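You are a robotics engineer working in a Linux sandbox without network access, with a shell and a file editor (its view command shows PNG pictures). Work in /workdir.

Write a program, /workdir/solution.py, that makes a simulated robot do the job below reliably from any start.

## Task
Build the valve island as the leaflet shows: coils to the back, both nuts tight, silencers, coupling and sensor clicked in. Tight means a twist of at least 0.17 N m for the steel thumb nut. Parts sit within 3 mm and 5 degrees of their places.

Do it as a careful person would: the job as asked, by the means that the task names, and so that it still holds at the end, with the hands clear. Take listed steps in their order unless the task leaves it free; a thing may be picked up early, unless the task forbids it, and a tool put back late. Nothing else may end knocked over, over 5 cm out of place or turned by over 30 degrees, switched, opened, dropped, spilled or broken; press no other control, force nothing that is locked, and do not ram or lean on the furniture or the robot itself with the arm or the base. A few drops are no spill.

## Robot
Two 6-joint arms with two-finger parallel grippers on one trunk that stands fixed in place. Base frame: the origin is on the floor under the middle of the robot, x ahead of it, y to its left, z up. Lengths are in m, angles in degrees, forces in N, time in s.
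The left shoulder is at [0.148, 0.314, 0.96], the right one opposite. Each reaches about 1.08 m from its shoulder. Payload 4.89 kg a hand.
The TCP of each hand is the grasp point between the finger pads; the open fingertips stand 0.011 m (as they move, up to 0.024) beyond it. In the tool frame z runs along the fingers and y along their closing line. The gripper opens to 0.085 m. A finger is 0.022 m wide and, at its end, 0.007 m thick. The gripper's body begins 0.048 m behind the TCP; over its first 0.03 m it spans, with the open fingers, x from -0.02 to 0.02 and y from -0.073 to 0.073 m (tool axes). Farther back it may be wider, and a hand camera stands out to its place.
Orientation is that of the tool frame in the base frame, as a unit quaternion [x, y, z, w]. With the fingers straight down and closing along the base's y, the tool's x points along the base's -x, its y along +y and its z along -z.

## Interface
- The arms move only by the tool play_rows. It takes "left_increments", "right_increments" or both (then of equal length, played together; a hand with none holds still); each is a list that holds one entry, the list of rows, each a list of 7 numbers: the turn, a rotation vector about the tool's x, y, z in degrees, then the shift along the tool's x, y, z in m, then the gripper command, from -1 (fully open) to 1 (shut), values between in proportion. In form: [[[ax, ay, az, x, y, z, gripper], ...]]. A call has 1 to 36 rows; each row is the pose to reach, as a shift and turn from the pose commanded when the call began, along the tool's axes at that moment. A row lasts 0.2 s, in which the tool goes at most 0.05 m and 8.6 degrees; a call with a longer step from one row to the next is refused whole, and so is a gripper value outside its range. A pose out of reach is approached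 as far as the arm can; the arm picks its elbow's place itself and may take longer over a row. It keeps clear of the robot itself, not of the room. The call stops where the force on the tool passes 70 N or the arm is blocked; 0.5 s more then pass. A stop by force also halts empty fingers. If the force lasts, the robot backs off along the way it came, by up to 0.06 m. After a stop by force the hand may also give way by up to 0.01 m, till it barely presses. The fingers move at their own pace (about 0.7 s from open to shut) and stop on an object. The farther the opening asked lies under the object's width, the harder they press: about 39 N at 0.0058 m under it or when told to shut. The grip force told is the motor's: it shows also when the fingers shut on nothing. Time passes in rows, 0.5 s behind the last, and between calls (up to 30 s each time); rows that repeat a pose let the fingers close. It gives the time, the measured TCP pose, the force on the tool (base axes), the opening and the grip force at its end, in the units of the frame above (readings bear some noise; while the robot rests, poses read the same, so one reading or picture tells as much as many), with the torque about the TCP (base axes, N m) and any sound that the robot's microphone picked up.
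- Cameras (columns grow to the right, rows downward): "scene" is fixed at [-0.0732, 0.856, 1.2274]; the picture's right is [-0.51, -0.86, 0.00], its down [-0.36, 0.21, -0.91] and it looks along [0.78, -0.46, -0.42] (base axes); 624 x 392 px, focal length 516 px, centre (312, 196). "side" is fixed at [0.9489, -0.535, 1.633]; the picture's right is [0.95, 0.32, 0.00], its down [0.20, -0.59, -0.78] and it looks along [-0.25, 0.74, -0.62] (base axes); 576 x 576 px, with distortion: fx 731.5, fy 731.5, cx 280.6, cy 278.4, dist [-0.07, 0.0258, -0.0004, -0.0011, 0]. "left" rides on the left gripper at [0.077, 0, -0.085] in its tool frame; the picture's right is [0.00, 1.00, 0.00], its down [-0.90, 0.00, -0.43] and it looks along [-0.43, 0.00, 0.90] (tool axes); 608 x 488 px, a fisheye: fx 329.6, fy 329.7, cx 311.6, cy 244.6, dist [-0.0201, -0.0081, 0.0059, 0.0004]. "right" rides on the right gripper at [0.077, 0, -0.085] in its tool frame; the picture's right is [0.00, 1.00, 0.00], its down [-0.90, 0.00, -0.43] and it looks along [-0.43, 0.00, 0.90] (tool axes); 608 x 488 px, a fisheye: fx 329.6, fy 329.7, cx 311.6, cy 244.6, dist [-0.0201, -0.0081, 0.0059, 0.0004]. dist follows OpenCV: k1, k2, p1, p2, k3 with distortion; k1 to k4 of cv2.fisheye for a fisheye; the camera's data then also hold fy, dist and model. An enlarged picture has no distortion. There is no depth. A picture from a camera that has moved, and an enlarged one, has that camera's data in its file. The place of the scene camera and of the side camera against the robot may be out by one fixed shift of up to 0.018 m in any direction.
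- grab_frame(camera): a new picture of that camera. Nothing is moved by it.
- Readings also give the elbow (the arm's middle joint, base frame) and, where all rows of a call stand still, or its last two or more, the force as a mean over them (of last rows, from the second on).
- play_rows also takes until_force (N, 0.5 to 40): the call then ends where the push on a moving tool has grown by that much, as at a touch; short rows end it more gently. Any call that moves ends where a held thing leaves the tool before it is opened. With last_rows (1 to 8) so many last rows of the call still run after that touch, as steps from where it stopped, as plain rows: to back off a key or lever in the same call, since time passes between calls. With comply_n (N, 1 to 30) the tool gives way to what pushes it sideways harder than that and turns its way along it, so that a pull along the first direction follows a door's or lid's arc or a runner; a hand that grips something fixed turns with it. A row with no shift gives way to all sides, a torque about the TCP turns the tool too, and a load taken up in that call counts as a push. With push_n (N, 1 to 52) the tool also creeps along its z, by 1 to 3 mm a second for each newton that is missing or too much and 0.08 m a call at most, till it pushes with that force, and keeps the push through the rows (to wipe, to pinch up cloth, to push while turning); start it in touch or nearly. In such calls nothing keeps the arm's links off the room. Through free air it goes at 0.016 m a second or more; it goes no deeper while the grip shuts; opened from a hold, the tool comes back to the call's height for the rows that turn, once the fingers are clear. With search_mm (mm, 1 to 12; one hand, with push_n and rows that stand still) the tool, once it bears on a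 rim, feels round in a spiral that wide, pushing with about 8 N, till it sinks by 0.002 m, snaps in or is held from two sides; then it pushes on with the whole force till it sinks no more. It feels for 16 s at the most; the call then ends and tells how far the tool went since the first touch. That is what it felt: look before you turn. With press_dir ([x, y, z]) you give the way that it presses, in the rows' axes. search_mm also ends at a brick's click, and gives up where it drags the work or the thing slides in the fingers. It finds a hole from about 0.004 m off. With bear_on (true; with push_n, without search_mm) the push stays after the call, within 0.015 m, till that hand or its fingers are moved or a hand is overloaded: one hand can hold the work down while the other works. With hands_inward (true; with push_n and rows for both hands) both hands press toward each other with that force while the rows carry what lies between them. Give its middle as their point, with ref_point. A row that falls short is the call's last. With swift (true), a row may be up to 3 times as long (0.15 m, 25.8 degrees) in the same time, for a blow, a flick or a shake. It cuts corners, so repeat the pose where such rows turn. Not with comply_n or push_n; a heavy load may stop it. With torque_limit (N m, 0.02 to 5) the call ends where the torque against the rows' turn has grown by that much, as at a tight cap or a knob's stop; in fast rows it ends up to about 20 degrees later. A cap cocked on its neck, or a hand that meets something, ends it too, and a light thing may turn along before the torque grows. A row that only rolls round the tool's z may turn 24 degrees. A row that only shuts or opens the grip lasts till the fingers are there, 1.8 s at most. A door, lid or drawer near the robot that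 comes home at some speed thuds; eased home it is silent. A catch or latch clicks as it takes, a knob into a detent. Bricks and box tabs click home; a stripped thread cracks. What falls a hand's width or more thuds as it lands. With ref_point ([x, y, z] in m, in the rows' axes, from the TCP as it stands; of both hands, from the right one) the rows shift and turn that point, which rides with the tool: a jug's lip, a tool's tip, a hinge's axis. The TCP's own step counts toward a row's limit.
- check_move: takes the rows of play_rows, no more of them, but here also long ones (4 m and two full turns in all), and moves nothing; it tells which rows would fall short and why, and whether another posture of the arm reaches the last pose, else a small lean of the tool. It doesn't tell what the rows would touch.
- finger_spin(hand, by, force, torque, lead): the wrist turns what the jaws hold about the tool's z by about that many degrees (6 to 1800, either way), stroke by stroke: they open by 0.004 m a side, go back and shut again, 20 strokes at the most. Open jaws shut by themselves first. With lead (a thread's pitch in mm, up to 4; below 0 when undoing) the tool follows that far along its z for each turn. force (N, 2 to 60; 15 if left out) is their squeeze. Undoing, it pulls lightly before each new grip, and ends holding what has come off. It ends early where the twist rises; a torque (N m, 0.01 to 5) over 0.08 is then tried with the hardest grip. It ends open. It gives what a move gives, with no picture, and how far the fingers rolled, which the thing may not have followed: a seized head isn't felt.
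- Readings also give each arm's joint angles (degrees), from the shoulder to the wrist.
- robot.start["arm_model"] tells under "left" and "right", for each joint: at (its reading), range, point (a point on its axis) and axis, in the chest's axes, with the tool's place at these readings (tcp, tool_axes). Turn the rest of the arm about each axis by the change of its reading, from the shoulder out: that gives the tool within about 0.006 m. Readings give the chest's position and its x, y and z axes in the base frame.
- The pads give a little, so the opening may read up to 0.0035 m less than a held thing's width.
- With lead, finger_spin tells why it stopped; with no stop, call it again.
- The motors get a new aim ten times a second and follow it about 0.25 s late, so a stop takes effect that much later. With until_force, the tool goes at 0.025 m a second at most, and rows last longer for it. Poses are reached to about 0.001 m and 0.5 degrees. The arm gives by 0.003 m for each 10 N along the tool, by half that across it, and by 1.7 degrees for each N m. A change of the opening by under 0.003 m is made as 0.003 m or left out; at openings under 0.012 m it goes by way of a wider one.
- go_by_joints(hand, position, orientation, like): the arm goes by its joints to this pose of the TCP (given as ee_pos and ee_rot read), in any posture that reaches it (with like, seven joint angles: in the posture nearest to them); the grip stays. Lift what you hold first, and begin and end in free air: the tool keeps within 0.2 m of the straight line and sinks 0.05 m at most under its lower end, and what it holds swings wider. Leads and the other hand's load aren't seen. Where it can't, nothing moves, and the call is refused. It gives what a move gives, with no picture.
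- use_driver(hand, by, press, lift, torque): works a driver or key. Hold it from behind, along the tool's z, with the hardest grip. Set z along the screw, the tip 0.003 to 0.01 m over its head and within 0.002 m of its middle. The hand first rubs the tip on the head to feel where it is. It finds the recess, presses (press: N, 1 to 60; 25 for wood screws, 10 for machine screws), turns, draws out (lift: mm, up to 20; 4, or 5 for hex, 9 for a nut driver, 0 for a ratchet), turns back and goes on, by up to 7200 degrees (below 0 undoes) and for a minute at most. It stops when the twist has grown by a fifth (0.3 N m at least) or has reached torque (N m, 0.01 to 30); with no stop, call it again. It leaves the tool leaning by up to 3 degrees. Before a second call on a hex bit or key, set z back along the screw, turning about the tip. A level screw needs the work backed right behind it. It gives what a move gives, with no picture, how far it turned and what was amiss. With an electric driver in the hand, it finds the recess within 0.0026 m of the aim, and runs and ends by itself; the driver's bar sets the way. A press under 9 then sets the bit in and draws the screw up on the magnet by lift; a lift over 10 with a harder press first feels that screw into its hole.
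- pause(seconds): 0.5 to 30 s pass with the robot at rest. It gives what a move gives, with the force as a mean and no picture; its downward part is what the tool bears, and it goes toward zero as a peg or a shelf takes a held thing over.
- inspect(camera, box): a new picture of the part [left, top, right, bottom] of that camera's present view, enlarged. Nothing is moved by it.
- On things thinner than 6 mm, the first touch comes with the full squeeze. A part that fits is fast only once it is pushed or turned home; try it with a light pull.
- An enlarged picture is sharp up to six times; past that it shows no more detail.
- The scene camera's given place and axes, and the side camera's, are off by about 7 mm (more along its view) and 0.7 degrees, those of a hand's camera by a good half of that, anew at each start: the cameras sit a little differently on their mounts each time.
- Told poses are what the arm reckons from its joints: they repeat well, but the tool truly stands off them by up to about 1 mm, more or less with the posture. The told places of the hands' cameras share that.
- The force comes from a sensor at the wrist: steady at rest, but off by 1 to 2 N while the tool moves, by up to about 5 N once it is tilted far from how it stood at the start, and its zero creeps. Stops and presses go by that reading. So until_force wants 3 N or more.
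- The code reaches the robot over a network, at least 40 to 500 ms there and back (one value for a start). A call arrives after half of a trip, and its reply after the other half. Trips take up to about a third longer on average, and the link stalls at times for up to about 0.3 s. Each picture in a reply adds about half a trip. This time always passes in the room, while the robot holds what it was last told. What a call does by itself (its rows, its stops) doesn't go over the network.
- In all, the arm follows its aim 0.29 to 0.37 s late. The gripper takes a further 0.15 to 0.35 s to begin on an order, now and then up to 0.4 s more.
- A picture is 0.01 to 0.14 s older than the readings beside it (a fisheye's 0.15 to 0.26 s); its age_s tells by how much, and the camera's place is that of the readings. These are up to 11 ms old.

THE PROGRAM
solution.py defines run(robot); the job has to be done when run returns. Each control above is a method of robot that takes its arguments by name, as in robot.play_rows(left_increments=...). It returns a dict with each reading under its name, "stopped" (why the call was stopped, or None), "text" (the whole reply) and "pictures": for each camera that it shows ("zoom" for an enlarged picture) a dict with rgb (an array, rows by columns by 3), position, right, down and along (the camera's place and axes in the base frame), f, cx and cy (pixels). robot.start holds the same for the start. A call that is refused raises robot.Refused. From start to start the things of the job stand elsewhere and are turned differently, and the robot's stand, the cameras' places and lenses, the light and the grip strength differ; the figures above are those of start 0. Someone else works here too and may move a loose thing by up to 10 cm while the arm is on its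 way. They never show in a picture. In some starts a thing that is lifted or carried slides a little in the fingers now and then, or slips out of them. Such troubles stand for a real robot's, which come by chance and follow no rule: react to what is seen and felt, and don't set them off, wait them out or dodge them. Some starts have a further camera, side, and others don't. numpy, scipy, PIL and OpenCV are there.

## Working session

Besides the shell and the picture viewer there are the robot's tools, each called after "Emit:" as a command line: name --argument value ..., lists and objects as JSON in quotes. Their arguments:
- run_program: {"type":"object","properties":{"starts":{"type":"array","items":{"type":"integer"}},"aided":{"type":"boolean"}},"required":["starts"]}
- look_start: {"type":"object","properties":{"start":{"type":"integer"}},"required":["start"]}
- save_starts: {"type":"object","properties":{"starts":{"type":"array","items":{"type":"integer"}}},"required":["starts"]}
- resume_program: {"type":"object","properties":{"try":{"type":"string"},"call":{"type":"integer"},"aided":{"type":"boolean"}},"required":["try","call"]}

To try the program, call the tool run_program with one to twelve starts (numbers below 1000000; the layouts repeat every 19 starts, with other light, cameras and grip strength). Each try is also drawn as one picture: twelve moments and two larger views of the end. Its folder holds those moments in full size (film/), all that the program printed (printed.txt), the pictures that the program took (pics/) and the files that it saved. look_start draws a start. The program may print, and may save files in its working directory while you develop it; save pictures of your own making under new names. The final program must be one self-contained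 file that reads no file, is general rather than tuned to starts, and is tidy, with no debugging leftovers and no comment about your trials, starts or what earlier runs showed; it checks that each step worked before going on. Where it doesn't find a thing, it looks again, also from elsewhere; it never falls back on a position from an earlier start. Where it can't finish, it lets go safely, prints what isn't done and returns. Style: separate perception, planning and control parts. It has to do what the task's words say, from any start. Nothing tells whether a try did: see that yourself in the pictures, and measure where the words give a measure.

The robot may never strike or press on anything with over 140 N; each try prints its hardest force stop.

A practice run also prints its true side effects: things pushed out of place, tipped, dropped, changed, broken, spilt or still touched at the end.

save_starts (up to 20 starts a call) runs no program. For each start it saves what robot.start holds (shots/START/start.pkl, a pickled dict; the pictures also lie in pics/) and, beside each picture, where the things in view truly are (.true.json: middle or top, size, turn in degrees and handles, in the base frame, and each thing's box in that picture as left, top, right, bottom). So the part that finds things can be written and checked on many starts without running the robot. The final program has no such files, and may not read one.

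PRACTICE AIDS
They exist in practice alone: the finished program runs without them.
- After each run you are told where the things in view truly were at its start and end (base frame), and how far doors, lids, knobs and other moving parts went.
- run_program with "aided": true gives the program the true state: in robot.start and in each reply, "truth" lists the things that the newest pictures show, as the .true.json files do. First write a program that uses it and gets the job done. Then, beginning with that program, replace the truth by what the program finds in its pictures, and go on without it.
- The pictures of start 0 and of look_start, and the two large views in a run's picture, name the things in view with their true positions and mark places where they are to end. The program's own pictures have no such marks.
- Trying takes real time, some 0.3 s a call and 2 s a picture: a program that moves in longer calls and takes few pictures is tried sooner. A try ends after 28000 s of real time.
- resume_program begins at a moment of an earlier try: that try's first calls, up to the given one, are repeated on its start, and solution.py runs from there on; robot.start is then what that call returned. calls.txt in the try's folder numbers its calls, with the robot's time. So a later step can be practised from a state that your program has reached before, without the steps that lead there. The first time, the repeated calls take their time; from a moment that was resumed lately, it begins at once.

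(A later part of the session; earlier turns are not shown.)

```bash
cd /workdir && cat src/c_view.py src/d_find.py
```

```text
# ======================================================================================
# Perception: pictures, and shapes fitted to them
# ======================================================================================

BENCH_COLOUR = np.array([85, 108, 96])

# The ranges of View.chroma that count as each colour.
COLOURS = {
    "black": ((-0.10, 0.15), (-0.10, 0.15), (-9, -0.30)),
    "pale": ((-0.06, 0.12), (-0.11, 0.05), (-0.45, 9)),
    "brass": ((-0.03, 0.35), (-1.10, -0.45), (-9, 9)),
    "yellow": ((0.05, 0.32), (-2.50, -0.70), (-9, 9)),
    "orange": ((0.40, 0.85), (-0.65, -0.26), (-9, 9)),
    "red": ((0.50, 2.00), (-0.18, 0.10), (-9, 9)),
    "green": ((-2.00, -0.42), (-1.00, -0.25), (-9, 9)),
    "blue": ((-1.00, -0.15), (0.30, 1.50), (-9, 9)),
}
LOOKALIKES = {"pale": "black", "brass": "yellow", "orange": "red", "red": "orange"}


class Camera:
    """Where a camera sits on its carrier, and its colour balance; both are refined during the job."""

    def __init__(self, mount):
        self.mount = mount
        self.gains = np.ones(3, np.float32)


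def told_camera_pose(picture):
    axes = np.column_stack([picture["right"], picture["down"], picture["along"]])
    return frame(picture["position"], Rotation.from_matrix(axes).as_matrix())


def sample(image, uv):
    """The image's values at pixel places of any shape; zero outside."""
    flat = uv.reshape(-1, 2).astype(np.float32)
    grid = np.pad(flat, ((0, -len(flat) % 1024 + 1024), (0, 0))).reshape(-1, 1024, 2)
    values = cv2.remap(image, grid, None, cv2.INTER_LINEAR, borderMode=cv2.BORDER_CONSTANT)
    return values.reshape(-1, *image.shape[2:])[:len(flat)].reshape(*uv.shape[:-1], *image.shape[2:])


def ramp(x, zero, one):
    return np.clip((x - zero) / (one - zero), 0, 1)


class View:
    """One picture, taken by a camera whose carrier (the tool, or the room) had the given pose."""

    def __init__(self, picture, camera, carrier, opening=None):
        self.picture, self.camera, self.carrier, self.opening = picture, camera, carrier, opening
        self.rgb = np.asarray(picture["rgb"])
        self.f = picture["f"]
        self._maps = {}

    @property
    def pose(self):
        return self.carrier @ self.camera.mount

    @property
    def eye(self):
        return self.pose[:3, 3]

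    @property
    def hand(self):
        return hand_shape(round(self.opening / MM), with_camera=False)

    def pixels(self, local):
        """Pixel places of points given in the camera's frame."""
        flat = local[..., :2] / np.maximum(local[..., 2:], 1e-4)
        if self.picture.get("model") == "fisheye":
            radius = np.maximum(np.linalg.norm(flat, axis=-1, keepdims=True), 1e-9)
            theta = np.arctan(radius)
            flat = flat / radius * theta * (1 + sum(k * theta ** (2 * i + 2) for i, k in enumerate(self.picture["dist"])))
        return flat * self.f + [self.picture["cx"], self.picture["cy"]]

    def project(self, points):
        return self.pixels(carry(inverse(self.pose), points))

    def scale(self, point):
        """Pixels to the metre at that point."""
        return self.f / np.linalg.norm(point - self.eye)

    def shows(self, point):
        """Whether the point is in the picture and not behind the hand."""
        return carry(inverse(self.pose), point)[2] > 0.02 and sample(self.clear, self.project(point[None]))[0] > 0.5

    def silhouette(self, solids, pose):
        mask = np.zeros(self.rgb.shape[:2], np.uint8)
        to_camera = inverse(self.pose) @ pose
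        for solid in solids:
            local = carry(to_camera, solid.wire)
            local = local[local[:, 2] > 0.15 * np.linalg.norm(local, axis=1)]
            if len(local) > 2:
                cv2.fillConvexPoly(mask, cv2.convexHull(self.pixels(local).round().astype(np.int32)), 1)
        return mask

    @cached_property
    def inside(self):
        mask = np.zeros(self.rgb.shape[:2], np.float32)
        mask[4:-4, 4:-4] = ndimage.maximum_filter(self.rgb.max(2), 5)[4:-4, 4:-4] > 0
        return ndimage.minimum_filter(mask, 5)

    @cached_property
    def clear(self):
        """One where the picture shows the room and not the hand itself."""
        if self.opening is None:
            return self.inside
        hand = self.silhouette(self.hand.solids, self.carrier)
        return self.inside * (1 - ndimage.maximum_filter(hand, 1 + 2 * round(self.f * 0.02)))

    @cached_property
    def tones(self):
        return cv2.GaussianBlur(np.log(self.rgb.astype(np.float32) + 25), (0, 0), 0.9)

    def directions(self, level):
        """Edge directions (as doubled angles, of length one on a clear edge) of the picture shrunk by 2 ** level."""
        if level not in self._maps:
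            small = self.tones
            for _ in range(level):
                small = cv2.pyrDown(small)
            small = cv2.GaussianBlur(small, (0, 0), 0.6)
            gx, gy = (cv2.Sobel(small, cv2.CV_32F, *order) / 2.6 for order in ((1, 0), (0, 1)))
            xx, yy, xy = (gx * gx).sum(2), (gy * gy).sum(2), (gx * gy).sum(2)
            self._maps[level] = np.dstack([xx - yy, 2 * xy]) / (xx + yy + 0.2 ** 2)[..., None]
        return self._maps[level]

    def likeness(self, name):
        """How much each pixel looks like the named colour, from 0 to 255."""
        if name not in self._maps:
            limits = zip(self.chroma(), COLOURS[name], (0.07, 0.07, 0.2))
            shares = [ramp(np.minimum(x - low, high - x), -soft, 0) for x, (low, high), soft in limits]
            self._maps[name] = (255 * np.min(shares, 0)).astype(np.uint8)
        return self._maps[name]

    def chroma(self):
        """Logarithms of red over green and of blue over green, and of the brightness against the bench's."""
        balanced = cv2.GaussianBlur(self.rgb.astype(np.float32), (0, 0), 1.0) * self.camera.gains
        r, g, b = logs = np.moveaxis(np.log(balanced + 8), 2, 0)
        return r - g, b - g, logs.max(0) - np.float32(np.log(BENCH_COLOUR[1] + 8))

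    def edge_offsets(self, uv, normals, reach):
        """How far along each normal the nearest clear edge lies (pixels), and how clear it is."""
        steps = np.arange(-reach - 1, reach + 2)
        along = normals[:, ::-1] * [1, -1]
        profile = sum(sample(self.tones, (uv + k * along)[:, None] + steps[:, None] * normals[:, None])
                      for k in (-1.5, 0, 1.5)) / 3
        slope = np.linalg.norm(profile[:, 2:] - profile[:, :-2], axis=2)
        peaks = (slope[:, 1:-1] >= slope[:, 2:]) & (slope[:, 1:-1] > slope[:, :-2])
        merit = peaks * slope[:, 1:-1] / (slope[:, 1:-1] + 0.25) * np.exp(-(steps[2:-2] / reach) ** 2)
        best, rows = merit.argmax(1), np.arange(len(uv))
        before, peak, after = (slope[rows, best + k] for k in range(3))
        between = 0.5 * (before - after) / np.minimum(before - 2 * peak + after, -1e-6)
        clearness = ramp(peak, 0.03, 0.12) * (merit.max(1) > 0)
        return steps[2:-2][best] + np.clip(between, -0.5, 0.5), clearness


def uncovered(view, shape, pose, points, covers):
    """Which of the shape's points are not hidden by any of the covers, which are pairs of shape and pose."""
    keep = np.ones(len(points), bool)
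    sight = np.linspace(carry(pose, shape.centre), view.eye, 40)
    for cover, cover_pose in covers:
        back = inverse(cover_pose)
        if np.linalg.norm(carry(back, sight) - cover.centre, axis=1).min() < cover.radius + shape.radius + 5 * MM:
            keep &= ~cover.hides(carry(back @ pose, points), carry(back, view.eye))
    return keep


def outline(view, shape, pose, covers=()):
    """The shape's edges as the view should show them: points in the shape's frame, pixels, normals, lengths."""
    edges = shape.edges(carry(inverse(pose), view.eye))
    keep = uncovered(view, shape, pose, edges[0], covers)
    points, tangents, lengths = (column[keep] for column in edges)
    uv = view.project(carry(pose, points))
    along = (view.project(carry(pose, points + tangents * 1e-4)) - uv) / 1e-4
    return points, uv, unit(along)[:, ::-1] * [1, -1], lengths * np.linalg.norm(along, axis=1)


@dataclass
class EdgeMatch:
    """Points of a shape and the picture edges that were found for them."""
    view: View
    points: np.ndarray
    normals: np.ndarray
    found: np.ndarray
    weights: np.ndarray
    expected: float

    def misses(self, pose):
        return np.sum((self.view.project(carry(pose, self.points)) - self.found) * self.normals, 1)


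def match_edges(view, shape, pose, reach, covers=(), held=False):
    """Looks for the shape's edges within reach (metres) of where they should be, but not behind the covers."""
    points, uv, normals, lengths = outline(view, shape, pose, covers)
    keep = sample(view.inside if held else view.clear, uv) > 0.99
    scale = view.scale(carry(pose, shape.centre))
    offsets, clearness = view.edge_offsets(uv[keep], normals[keep], max(3, round(reach * scale)))
    shares = np.minimum(lengths[keep] / scale / shape.step, 1)
    return EdgeMatch(view, points[keep], normals[keep], uv[keep] + offsets[:, None] * normals[keep],
                     clearness * shares, shares.sum())


@dataclass
class Fit:
    pose: np.ndarray
    support: float      # the share of the expected edges that the pictures show there
    colour: float       # the share of the expected colours that they show there
    seen: float         # how many times over all the pictures together had it in view

    @property
    def rating(self):
        return self.support * min(1.0, 0.1 + 1.2 * self.colour) * min(1.0, self.seen / 0.8)


def refine(shape, pose, views, spread, reaches=(3 * MM, 2 * MM, MM, 0.5 * MM), prior=None, axes=None, **options):
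    """Moves the shape onto the pictures' edges.

    spread tells how far it may leave the prior pose: along the three axes (MM) and about them (degrees).
    """
    prior = pose if prior is None else prior
    pivot = frame(carry(prior, shape.centre), None if axes is None else axes[:3, :3])
    relative = inverse(pivot) @ prior
    sigma = np.asarray(spread, float) * ([MM] * 3 + [DEG] * 3)
    start = inverse(pivot) @ pose @ inverse(relative)
    state = np.r_[start[:3, 3], rotvec(start)]

    def posed(six):
        return pivot @ twist(six) @ relative

    for reach in np.repeat(reaches, 2):
        matches = [match_edges(view, shape, posed(state), reach, **options) for view in views]
        scales = np.concatenate([np.full(len(m.points), m.view.scale(pivot[:3, 3])) for m in matches])
        weights = np.concatenate([m.weights for m in matches])

        def misses(six):
            return np.concatenate([m.misses(posed(six)) for m in matches])

        miss = misses(state)
        slopes = np.stack([(misses(state + step) - miss) / 1e-5 for step in np.eye(6) * 1e-5], 1)
        noise = np.hypot(0.7, 0.2 * MM * scales)
        change = np.zeros(6)
        for width in (1.0, 0.6, 0.4, 0.3):
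            w = weights / noise ** 2 / (1 + ((miss + slopes @ change) / np.maximum(width * reach * scales, 0.8)) ** 2) ** 2
            change = np.linalg.solve(slopes.T * w @ slopes / 4 + np.diag(sigma ** -2),
                                     -slopes.T * w @ miss / 4 - state / sigma ** 2)
        state = state + change
    close = np.abs(miss + slopes @ change) < np.maximum(1.0, 0.45 * MM * scales)
    expected = sum(m.expected for m in matches)
    colour = share_of(colour_scores(view, shape, posed(state), np.zeros((1, 3)), **options) for view in views)
    whole = np.mean([np.minimum(shape.edges(carry(inverse(pose), view.eye))[2] / shape.step, 1).sum() for view in views])
    return Fit(posed(state), (weights * close).sum() / max(expected, 1), colour[0], expected / whole)


def edge_scores(view, shape, pose, shifts, blur, covers=(), held=False):
    """For each shift of the shape: the length (metres) of its edges that agree with the picture's, and that in view."""
    to_camera, scale = inverse(view.pose), view.scale(carry(pose, shape.centre))
    points, _, normals, lengths = outline(view, shape, pose, covers)
    uv = view.pixels(carry(to_camera @ pose, points) + (shifts @ to_camera[:3, :3].T)[:, None])
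    level = int(np.clip(np.round(np.log2(blur * scale / 1.3)), 0, 4))
    doubled = np.c_[normals[:, 0] ** 2 - normals[:, 1] ** 2, 2 * normals[:, 0] * normals[:, 1]]
    weights = sample(view.inside if held else view.clear, uv) * lengths / scale
    agreement = np.sum(sample(view.directions(level), uv / 2 ** level) * doubled, 2)
    return np.array([(weights * agreement).sum(1), weights.sum(1)])


def colour_scores(view, shape, pose, shifts, covers=(), held=False):
    """For each shift of the shape: the area of its coloured faces that shows their colour, and that in view."""
    to_camera = inverse(view.pose)
    faces = shape.faces(carry(inverse(pose), view.eye))
    keep = uncovered(view, shape, pose, faces[0], covers)
    points, areas, names = (column[keep] for column in faces)
    uv = view.pixels(carry(to_camera @ pose, points) + (shifts @ to_camera[:3, :3].T)[:, None])
    weights = sample(view.inside if held else view.clear, uv) * areas
    agreement = np.zeros_like(weights)
    for name in set(names):
        agreement[:, names == name] = sample(view.likeness(name), uv[:, names == name]) / 255
    return np.array([(weights * agreement).sum(1), weights.sum(1)])


def share_of(scores):
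    agreeing, seen = sum(scores)
    return agreeing / np.maximum(seen, 0.6 * seen.max() + 1e-12)


def best_shift(shape, pose, views, shifts, blur, **options):
    """The merit and the pose of the shift at which edges and colours agree best with the pictures."""
    edge = share_of(edge_scores(view, shape, pose, shifts, blur, **options) for view in views)
    merit = edge + 0.7 * share_of(colour_scores(view, shape, pose, shifts, **options) for view in views)
    return merit.max(), shifted(pose, shifts[merit.argmax()])
# ======================================================================================
# Perception: the manifold, the camera's mount and the loose parts
# ======================================================================================

def manifold_guesses(views, bench_height, count=2):
    """Rough poses of the manifold, best first: a bright plate of its size with darker ground all round."""
    cell, cells = 5 * MM, 300
    offsets = (np.arange(cells) - cells / 2) * cell
    grid = np.stack([*np.meshgrid(offsets, offsets), np.zeros((cells, cells))], -1)
    middle = frame([0.6, 0.2, bench_height - BENCH * MM])
    flats, hits, guesses = [], [], []
    for view in views:
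        uv = view.project(carry(middle, grid))
        seen, tone = sample(view.clear, uv), sample(view.tones[..., 0], uv)
        flats.append(np.dstack([seen, seen * tone, seen * tone ** 2]))
    for yaw in range(0, 180, 3):
        spin = cv2.getRotationMatrix2D((cells / 2, cells / 2), yaw, 1)
        merit = sum(plate_merit(cv2.warpAffine(flat, spin, (cells, cells))) for flat in flats)
        hits.append((merit.max(), middle @ turn("z", yaw) @ frame(grid[np.unravel_index(merit.argmax(), merit.shape)])))
    for _, pose in sorted(hits, key=lambda hit: -hit[0]):
        if len(guesses) < count and all(gap(pose, other)[0] > 0.12 for other in guesses):
            guesses.append(pose if pose[:2, 1] @ pose[:2, 3] > 0 else pose @ turn("z", 180))
    return guesses


def plate_merit(flat):
    """Rates each cell of a top view (seen, tone, squared tone) as the middle of the manifold."""
    def patch(size, shift=(0, 0)):
        sums = np.roll(cv2.blur(flat, size), shift, (1, 0))
        seen = np.maximum(sums[..., 0], 1e-3)
        return sums[..., 1] / seen, sums[..., 2] / seen, seen

    top, square, seen = patch((61, 13))
    sides = [patch((61, 3), (0, s * 11)) for s in (-1, 1)] + [patch((4, 13), (s * 36, 0)) for s in (-1, 1)]
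    contrast = np.min([np.where(part > 0.3, top - tone, 9) for tone, _, part in sides], 0)
    uneven = np.sqrt(np.maximum(square - top ** 2, 0))
    return np.clip(contrast - uneven, 0, 0.6) * seen * (seen > 0.5) * np.mean([side[2] for side in sides], 0)


def square_grid(half, step):
    offsets = np.arange(-round(half / step), round(half / step) + 1) * step
    return np.array([(x, y, 0) for x in offsets for y in offsets])


def lock_on_manifold(view, guess, reach):
    """The manifold as this one picture shows it, from a guess that may be off by reach (metres)."""
    shifts = square_grid(reach, 2.5 * MM) @ view.pose[:3, :3].T
    middle, towards = guess[:3, 3], view.eye - guess[:3, 3]
    hits = []
    for nearer in np.arange(-reach, reach + MM, 8 * MM):
        for yaw in np.arange(-2, 3) * reach / (15 * MM):
            pose = frame(middle + unit(towards) * nearer, guess[:3, :3]) @ turn("z", yaw)
            merit = edge_scores(view, MANIFOLD, pose, shifts, 2.5 * MM)[0]
            hits.append((merit.max(), shifted(pose, shifts[merit.argmax()])))
    best = sorted(hits, key=lambda hit: -hit[0])[:3]
    fits = [refine(MANIFOLD, pose, [view], (30, 30, 30, 1.5, 1.5, 5), (5 * MM, 3 * MM, 2 * MM, MM)) for _, pose in best]
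    return max(fits, key=lambda fit: fit.support)


def manifold_nearby(view, manifold, covers=()):
    """The manifold as a close picture shows it, with the small errors of the arm's posture and of the camera."""
    shifts = square_grid(2.5 * MM, 0.5 * MM)
    merit = share_of([edge_scores(view, MANIFOLD, manifold, shifts, 0.7 * MM, covers)])
    start = shifted(manifold, shifts[np.argmax(merit - 0.03 * np.sum(shifts ** 2, 1) / MM ** 2)])
    return refine(MANIFOLD, start, [view], (0.7, 0.7, 0.4, 0.1, 0.1, 0.2), (MM, 0.7 * MM, 0.5 * MM), manifold, covers=covers)


def calibrate(camera, views, poses):
    """Finds the camera's true mount, and returns the one manifold pose that agrees with all the views."""
    manifold = frame(np.mean([pose[:3, 3] for pose in poses], 0)) @ turn("z", heading(poses[0]))
    for _ in range(2):
        matches = [match_edges(view, MANIFOLD, pose, 1.5 * MM) for view, pose in zip(views, poses)]
        mount, start = camera.mount, manifold

        def misses(x):
            camera.mount = mount @ twist(x[:6])
            pose = start @ twist(np.r_[x[6:9], 0, 0, x[9]])
            return np.concatenate([m.misses(pose) * m.weights for m in matches] + [x[:6] * 50])

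        x = least_squares(misses, np.zeros(10), x_scale=1e-3).x
        x = least_squares(misses, x, x_scale=1e-3, loss="cauchy", f_scale=0.5).x
        misses(x)
        manifold = start @ twist(np.r_[x[6:9], 0, 0, x[9]])
        poses = [manifold] * len(views)
    return manifold


def balance_colours(camera, views, manifold):
    """Sets the camera's gains so that the bench has its known colour."""
    points = carry(manifold, square_grid(0.2, 0.01) * [1.7, 1, 1] + [0, 0, BENCH * MM])
    pixels = [sample(view.rgb, uv)[sample(view.clear, uv) > 0.99] for view in views for uv in [view.project(points)]]
    camera.gains = (BENCH_COLOUR / np.median(np.vstack(pixels), 0)).astype(np.float32)


def find_leaflet(views, manifold):
    """The leaflet stands behind the manifold and faces the robot."""
    shifts = np.array([(x, y, 0) for x in range(-180, 181, 5) for y in range(-70, 71, 5)]) * MM @ manifold[:3, :3].T
    hits = []
    for yaw in (-4, 0, 4):
        guess = manifold @ at_mm(0, 160, BENCH) @ turn("z", yaw) @ turn("x", -LEAFLET_LEAN)
        merit = sum(edge_scores(view, LEAFLET, guess, shifts, 5 * MM)[0] for view in views)
        merit *= share_of(colour_scores(view, LEAFLET, guess, shifts) for view in views)
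        hits.append((merit.max(), shifted(guess, shifts[merit.argmax()])))
    _, pose = max(hits, key=lambda hit: hit[0])
    return refine(LEAFLET, pose, views, (20, 20, 1, 0.5, 0.2, 5), (10 * MM, 6 * MM, 3 * MM, 2 * MM), axes=manifold)


class TopView:
    """Several pictures seen as maps of level planes, on a grid in the manifold's frame."""

    CELL = 2.5 * MM

    def __init__(self, views, manifold, bounds):
        self.views, self.manifold = views, manifold
        x0, x1, y0, y1 = np.array(bounds) * MM
        self.grid = np.dstack(np.meshgrid(np.arange(x0, x1, self.CELL), np.arange(y0, y1, self.CELL), 0.0))

    def unexplained(self, view, colour, known):
        """Two layers: how much the picture shows the colour apart from known things, and where it could do so."""
        seen, alike = view.clear.copy(), {colour, LOOKALIKES.get(colour, colour)}
        if colour == "pale":
            seen *= view.silhouette([box(*WORKTOP, BENCH - 1, BENCH)], self.manifold)
        for shape, pose in known:
            mask = view.silhouette([s for s in shape.solids if alike & {s.top, s.side}], pose)
            seen *= 1 - cv2.dilate(mask, np.ones((3, 3)))
        return np.dstack([seen * view.likeness(colour) / 255, seen])

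    def colour_maps(self, colour, heights, known):
        """How much each cell shows the colour at each height."""
        points = carry(self.manifold, self.grid + np.multiply.outer(heights, UP)[:, None, None]).astype(np.float32)
        total = sum(sample(self.unexplained(view, colour, known), view.project(points)) for view in self.views)
        return total[..., 0] / np.maximum(total[..., 1], 0.8)

    def patches(self, colour, size, heights, known, count):
        """Frames on the likeliest patches of that colour and size."""
        yaws = np.arange(0, 180, 7 * MM / size.max() / DEG) if np.ptp(size) > 4 * MM else [0]
        offsets = square_grid(np.linalg.norm(size) / 2 + 8 * MM, self.CELL)
        kernels = []
        for yaw in yaws:
            beyond = (np.abs(offsets @ turn("z", yaw)[:3, :2]) - size / 2).max(1).reshape(round(len(offsets) ** 0.5), -1).T
            inner, ring = beyond < -MM, (beyond > 2 * MM) & (beyond < 8 * MM)
            kernels.append((inner / inner.sum() - 0.6 * ring / ring.sum()).astype(np.float32))
        hits = []
        for height, layer in zip(heights, self.colour_maps(colour, heights, known)):
            merits = np.array([cv2.filter2D(layer, -1, kernel, borderType=cv2.BORDER_CONSTANT) for kernel in kernels])
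            merit = merits.max(0)
            for row, column in np.argwhere((merit > 0.12) & (merit == cv2.dilate(merit, np.ones((7, 7))))):
                yaw = yaws[merits[:, row, column].argmax()]
                hits.append((merit[row, column], self.manifold @ frame(self.grid[row, column] + UP * height) @ turn("z", yaw)))
        found = []
        for _, pose in sorted(hits, key=lambda hit: -hit[0]):
            if len(found) < count and all(np.linalg.norm((pose - other)[:2, 3]) > 14 * MM for other in found):
                found.append(pose)
        return found


def is_level(pose):
    return np.abs(pose[2, :3]).max() > np.cos(2 * DEG)


def fit_part(kind, guesses, views, covers, reach=12 * MM):
    """The best fit of a part near any of the guessed poses."""
    centre = carry(guesses[0], kind.shape.centre)
    views = [view for view in views if any(view.shows(p) for p in [centre, *carry(guesses[0], kind.shape.ends)])]
    views = sorted(views, key=lambda view: -view.scale(centre) * view.shows(centre))[:4]
    if not views:
        return Fit(guesses[0], 0, 0, 0)
    step = reach / 4
    shifts = np.vstack([square_grid(reach, step) + UP * level * step for level in (-4, -2, 0, 2, 4)])
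    hits = [best_shift(kind.shape, guess, views, shifts, step, covers=covers) for guess in guesses]
    reaches, fits = (max(1.5 * step, 3 * MM), 2 * MM, MM, 0.5 * MM), []
    for _, pose in sorted(hits, key=lambda hit: -hit[0])[:3]:
        fit = refine(kind.shape, pose, views, (6, 6, 6, 0.3, 0.3, 10), reaches, covers=covers)
        tilted = refine(kind.shape, fit.pose, views, (6, 6, 6, 10, 10, 10), reaches, covers=covers)
        fits.append(fit if is_level(fit.pose) and fit.rating > tilted.rating - 0.05 else tilted)
        if fits[-1].rating > 0.8 and len(fits) > 1:
            break
    return max(fits, key=lambda fit: fit.rating)


def fit_held(kind, expected, views, covers):
    """The part in the hand: where it is expected, unless it has plainly slid or turned between the pads.

    The first view is that of the hand's own camera.
    """
    tool = views[0].carrier
    options = dict(covers=[(views[0].hand, tool), *covers], held=True)

    def best(reach, step, tilts, spread):
        shifts = square_grid(reach, step)[:, [0, 2, 1]] @ tool[:3, :3].T
        hits = [best_shift(kind.shape, tool @ turn("y", tilt) @ inverse(tool) @ expected, views, shifts, step, **options)
                for tilt in tilts]
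        fits = [refine(kind.shape, pose, views, spread, (1.2 * step, 0.7 * MM, 0.5 * MM), axes=tool,
                       prior=expected if reach < 3 * MM else None, **options)
                for _, pose in sorted(hits, key=lambda hit: -hit[0])[:3]]
        return max(fits, key=lambda fit: fit.rating)

    still = best(2 * MM, 0.5 * MM, (-2, 0, 2), (1, 0.7, 0.7, 1, 1.5, 1))
    slid = best(14 * MM, MM, range(-30, 31, 3), (3, 0.7, 3, 1, 5, 1))
    dbg("   still", f"{still.rating:.2f} slid {slid.rating:.2f}")
    return slid if slid.rating > still.rating + 0.06 else still


def with_hexagon(kind, pose, views, covers):
    """The pose of a fitting, turned about its axis as its hexagon is."""
    def merit(turned):
        return share_of(edge_scores(view, kind.detailed, turned, np.zeros((1, 3)), 0.3 * MM, covers) for view in views)[0]

    return max((pose @ turn("z", angle) for angle in range(-30, 30, 2)), key=merit)


def lies_well(shape, pose, manifold, known):
    """Whether a thing can lie there: on the bench or on something known, and not inside it."""
    points = carry(pose, shape.skin)
    x, y, _ = carry(inverse(manifold) @ pose, shape.centre) / MM
    above_bench = points[:, 2].min() - manifold[2, 3] - BENCH * MM
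    nearest = min(above_bench, *(other.distance(carry(inverse(place), points)).min() for other, place in known))
    return WORKTOP[0] < x < WORKTOP[1] and WORKTOP[2] < y < WORKTOP[3] and abs(nearest) < 5 * MM


def tumbled_guesses(kind, point, top, known):
    """Poses of a part that lies askew near the point: a swarm of them is bred for agreement with its colours."""
    points, normals, colours = kind.shape.swatches
    points, rng = points - kind.shape.centre, np.random.default_rng(0)
    layers = [{name: top.unexplained(view, name, known) @ np.float32([1, -0.3]) for name in set(colours)} for view in top.views]

    def merits(turns, centres):
        world, agreeing, facing = points @ turns.transpose(0, 2, 1) + centres[:, None], 0, 0
        for view, layer in zip(top.views, layers):
            uv = view.project(world)
            weights = np.maximum(np.sum(normals @ turns.transpose(0, 2, 1) * unit(view.eye - world), 2), 0)
            agreeing += sum((sample(layer[name], uv[:, colours == name]) * weights[:, colours == name]).sum(1) for name in layer)
            facing += weights.sum(1)
        return agreeing / facing

    turns, centres = Rotation.random(3000, rng).as_matrix(), point + rng.normal(0, kind.shape.radius / 6, (3000, 3))
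    for survivors, spread in ((60, 1.0), (40, 0.6), (20, 0.35), (12, 0.2), (12, 0.1)):
        ranked, best = np.argsort(-merits(turns, centres))[:400], []
        for i in ranked:
            if len(best) < survivors and all(np.sum(turns[i] * turns[j]) < 1 + 2 * np.cos(20 * DEG) for j in best):
                best.append(i)
        parents = np.r_[best, np.resize(best, 1500)]
        noise = rng.normal(0, spread, (len(parents), 6)) * (np.arange(len(parents)) >= len(best))[:, None]
        turns = Rotation.from_rotvec(noise[:, :3] * 10 * DEG).as_matrix() @ turns[parents]
        centres = centres[parents] + noise[:, 3:] * 5 * MM
    return [frame(centre, axes) @ frame(-kind.shape.centre) for axes, centre in zip(turns[:len(best)], centres)]


def resting_fits(kind, rests, top, floors, known, count):
    """Fits of parts that lie in the given ways at any of the heights (MM)."""
    for rest in rests:
        middle, size = kind.patch(rest)
        heights = [round(floor + middle[2] / MM) // 4 * 4 * MM for floor in floors]
        for patch in top.patches(kind.colour, size, heights, known, count + 2):
            for way in (rest, kind.rests[0]) if kind.shape.is_round and rest[2, 2] < 0.9 else (rest,):
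                guesses = [patch @ spin @ frame(-kind.patch(way)[0]) @ way for spin in kind.doubts(way)]
                yield fit_part(kind, guesses, top.views, known)


def tumbled_fits(kind, top, floors, known, count):
    """Fits of parts that lean on something, at any angle."""
    heights = np.arange(min(floors) + 4, max(floors) + 30, 8) * MM
    for patch in top.patches(kind.colour, np.full(2, kind.patch(kind.rests[0])[1].min()), heights, known, count + 1):
        yield fit_part(kind, tumbled_guesses(kind, patch[:3, 3], top, known), top.views, known, reach=6 * MM)


def distinct(kind, fits, manifold, known):
    """The fits that make sense, best first, without doubles."""
    found = []
    for fit in sorted(fits, key=lambda fit: -fit.rating):
        centres = [carry(other.pose, kind.shape.centre) for other in found]
        is_new = all(np.linalg.norm(carry(fit.pose, kind.shape.centre) - centre) > 14 * MM for centre in centres)
        if is_new and lies_well(kind.shape, fit.pose, manifold, known):
            found.append(fit)
    return found
```

```bash
cd /workdir && cat src/e_scene.py
```

```text
@dataclass(eq=False)
class Place:
    """Where a part belongs, in the manifold's frame."""
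    name: str
    kind: Kind
    pose: np.ndarray
    entry: float        # how far (MM) above that it first meets its pins, stud or port
    slack: float = 2.5  # how far (MM) above that it may come to bear when it is lowered


@dataclass(eq=False)
class Part:
    kind: Kind
    pose: np.ndarray = None         # None while it is lost or in the hand
    place: Place = None             # set once it is built in
    last_seen: np.ndarray = None
    set_aside: bool = False
    gap: float = 0.0                # how far it stands above its seat

    def lose(self):
        if self.pose is not None:
            self.pose, self.last_seen, self.set_aside = None, carry(self.pose, self.kind.shape.centre), False


class Scene:
    """What is known about the bench."""

    def __init__(self, manifold, leaflet):
        self.manifold, self.leaflet = manifold, leaflet
        self.leaflet_moved = False
        self.parts = [Part(kind) for kind in KINDS for _ in range(kind.count)]

    def things(self, without=None):
        """Pairs of shape and pose; the manifold is the first."""
        parts = [(p.kind.shape, p.pose) for p in self.parts if p.pose is not None and p is not without]
        return [(MANIFOLD, self.manifold), (FIXTURES, self.manifold), (OTHER_KIT, self.manifold),
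                (LEAFLET, self.leaflet), (LEAFLET_FOOT, self.leaflet @ turn("x", LEAFLET_LEAN)), *parts]

    def lost(self, kind):
        return [part for part in self.parts if part.kind is kind and part.pose is None]

    def loose(self, kind):
        return [part for part in self.parts if part.kind is kind and part.pose is not None and not part.place]

    def search(self, views, bounds=WORKTOP, floors=(BENCH, BENCH + 12)):
        """Looks in the views for the lost parts: for those that plainly stand upright first, then lying in any way."""
        top = TopView(views, self.manifold, bounds)
        for thorough, least in ((False, 0.6), (True, 0.45)):
            for kind in KINDS:
                lost, known = self.lost(kind), self.things()
                if lost:
                    fits = self.candidates(kind, top, floors, known, len(lost), thorough)
                    for part, fit in zip(lost, fits):
                        if fit.rating > least:
                            part.pose = kind.righted(fit.pose)
                        dbg("search", kind.name, thorough, f"{fit.rating:.2f}", desc(inverse(self.manifold) @ fit.pose)) if fit.rating < 0.6 or len(floors) > 2 or thorough else None

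    def candidates(self, kind, top, floors, known, count, thorough=True):
        """Fits of parts of the kind, best first. The less usual ways to lie count only if they fit plainly better."""
        found = distinct(kind, resting_fits(kind, kind.rests[:1], top, floors, known, count), self.manifold, known)
        for fits in (resting_fits(kind, kind.rests[1:], top, floors, known, count), tumbled_fits(kind, top, floors, known, count)):
            if thorough and sum(fit.rating > 0.75 for fit in found) < count:
                others = [replace(fit, support=0.93 * fit.support) for fit in fits]
                found = distinct(kind, found + others, self.manifold, known)
        return found

    def recheck(self, views):
        """Follows the loose parts that have shifted a little, and gives up those that are plainly gone."""
        for part in (part for kind in KINDS for part in self.loose(kind)):
            centre = carry(part.pose, part.kind.shape.centre)
            near = [view for view in views if view.shows(centre) and view.scale(centre) > 0.9 / MM]
            if len(near) > 1:
                fit = fit_part(part.kind, [part.pose], near, self.things(part), reach=6 * MM)
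                dbg("recheck", part.kind.name, f"{fit.rating:.2f} seen {fit.seen:.1f}", gap(fit.pose, part.pose)) if fit.rating < 0.6 or gap(fit.pose, part.pose)[0] > 3 * MM else None
                if fit.rating > 0.6:
                    part.pose = fit.pose
                elif fit.seen > 1.2 and fit.rating < 0.35:
                    part.lose()

    def measure(self, part, views):
        """The fit of a part in close views. If it is a poor one, the part may lie another way up."""
        kind, others = part.kind, self.things(part)
        fits = [fit_part(kind, [part.pose], views, others, reach=6 * MM)]
        if fits[0].rating < 0.7:
            placed = carry(inverse(self.manifold) @ part.pose, kind.shape.corners) / MM
            (x0, y0, floor), (x1, y1, _) = placed.min(0) - [30, 30, 0], placed.max(0) + 30
            fits += self.candidates(kind, TopView(views, self.manifold, (x0, x1, y0, y1)), [floor], others, 1)
        fit = max(fits, key=lambda fit: fit.rating)
        fit.pose = kind.righted(with_hexagon(kind, fit.pose, views, others) if kind.detailed else fit.pose)
        return fit

    def measure_placed(self, part, views):
        """The fit of a part that its pins, stud or port keep from going sideways: seated, unless it plainly is not."""
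        shape, others, shifts = part.kind.shape, self.things(part), np.outer(np.arange(-2, 16, 0.5), UP * MM)
        seated, raised = (refine(shape, start, views, (0.6, 0.6, 2, 3, 3, 1), (1.5 * MM, MM, 0.5 * MM), covers=others)
                          for start in (part.pose, best_shift(shape, part.pose, views, shifts, 0.7 * MM, covers=others)[1]))
        return raised if raised.rating > seated.rating + 0.06 else seated


def leaflet_steps():
    """The places in the order of the leaflet."""
    def port(name, kind):
        return Place(name, kind, at_mm(*PORTS[name][:2], -SEAT_DEPTH) @ turn("z", 30), SEAT_DEPTH, 7)

    return [*(Place(f"gasket {i + 1}", GASKETS, at_mm(x), PIN_TOP) for i, x in enumerate(STATIONS)),
            *(Place(kind.name, kind, at_mm(x, 0, 4), PIN_TOP - 4) for kind, x in zip(VALVES, STATIONS)),
            port("back silencer", SILENCERS), port("front silencer", SILENCERS),
            port("sensor", SENSORS), port("coupling", COUPLINGS),
            Place("hold-down bar", BARS, at_mm(0, 0, 38), STUD_TOP - 38),
            *(Place(f"{side} nut", NUTS, at_mm(x, 0, 48), STUD_TOP - 48, 9) for side, x in zip(("left", "right"), STUDS))]
```

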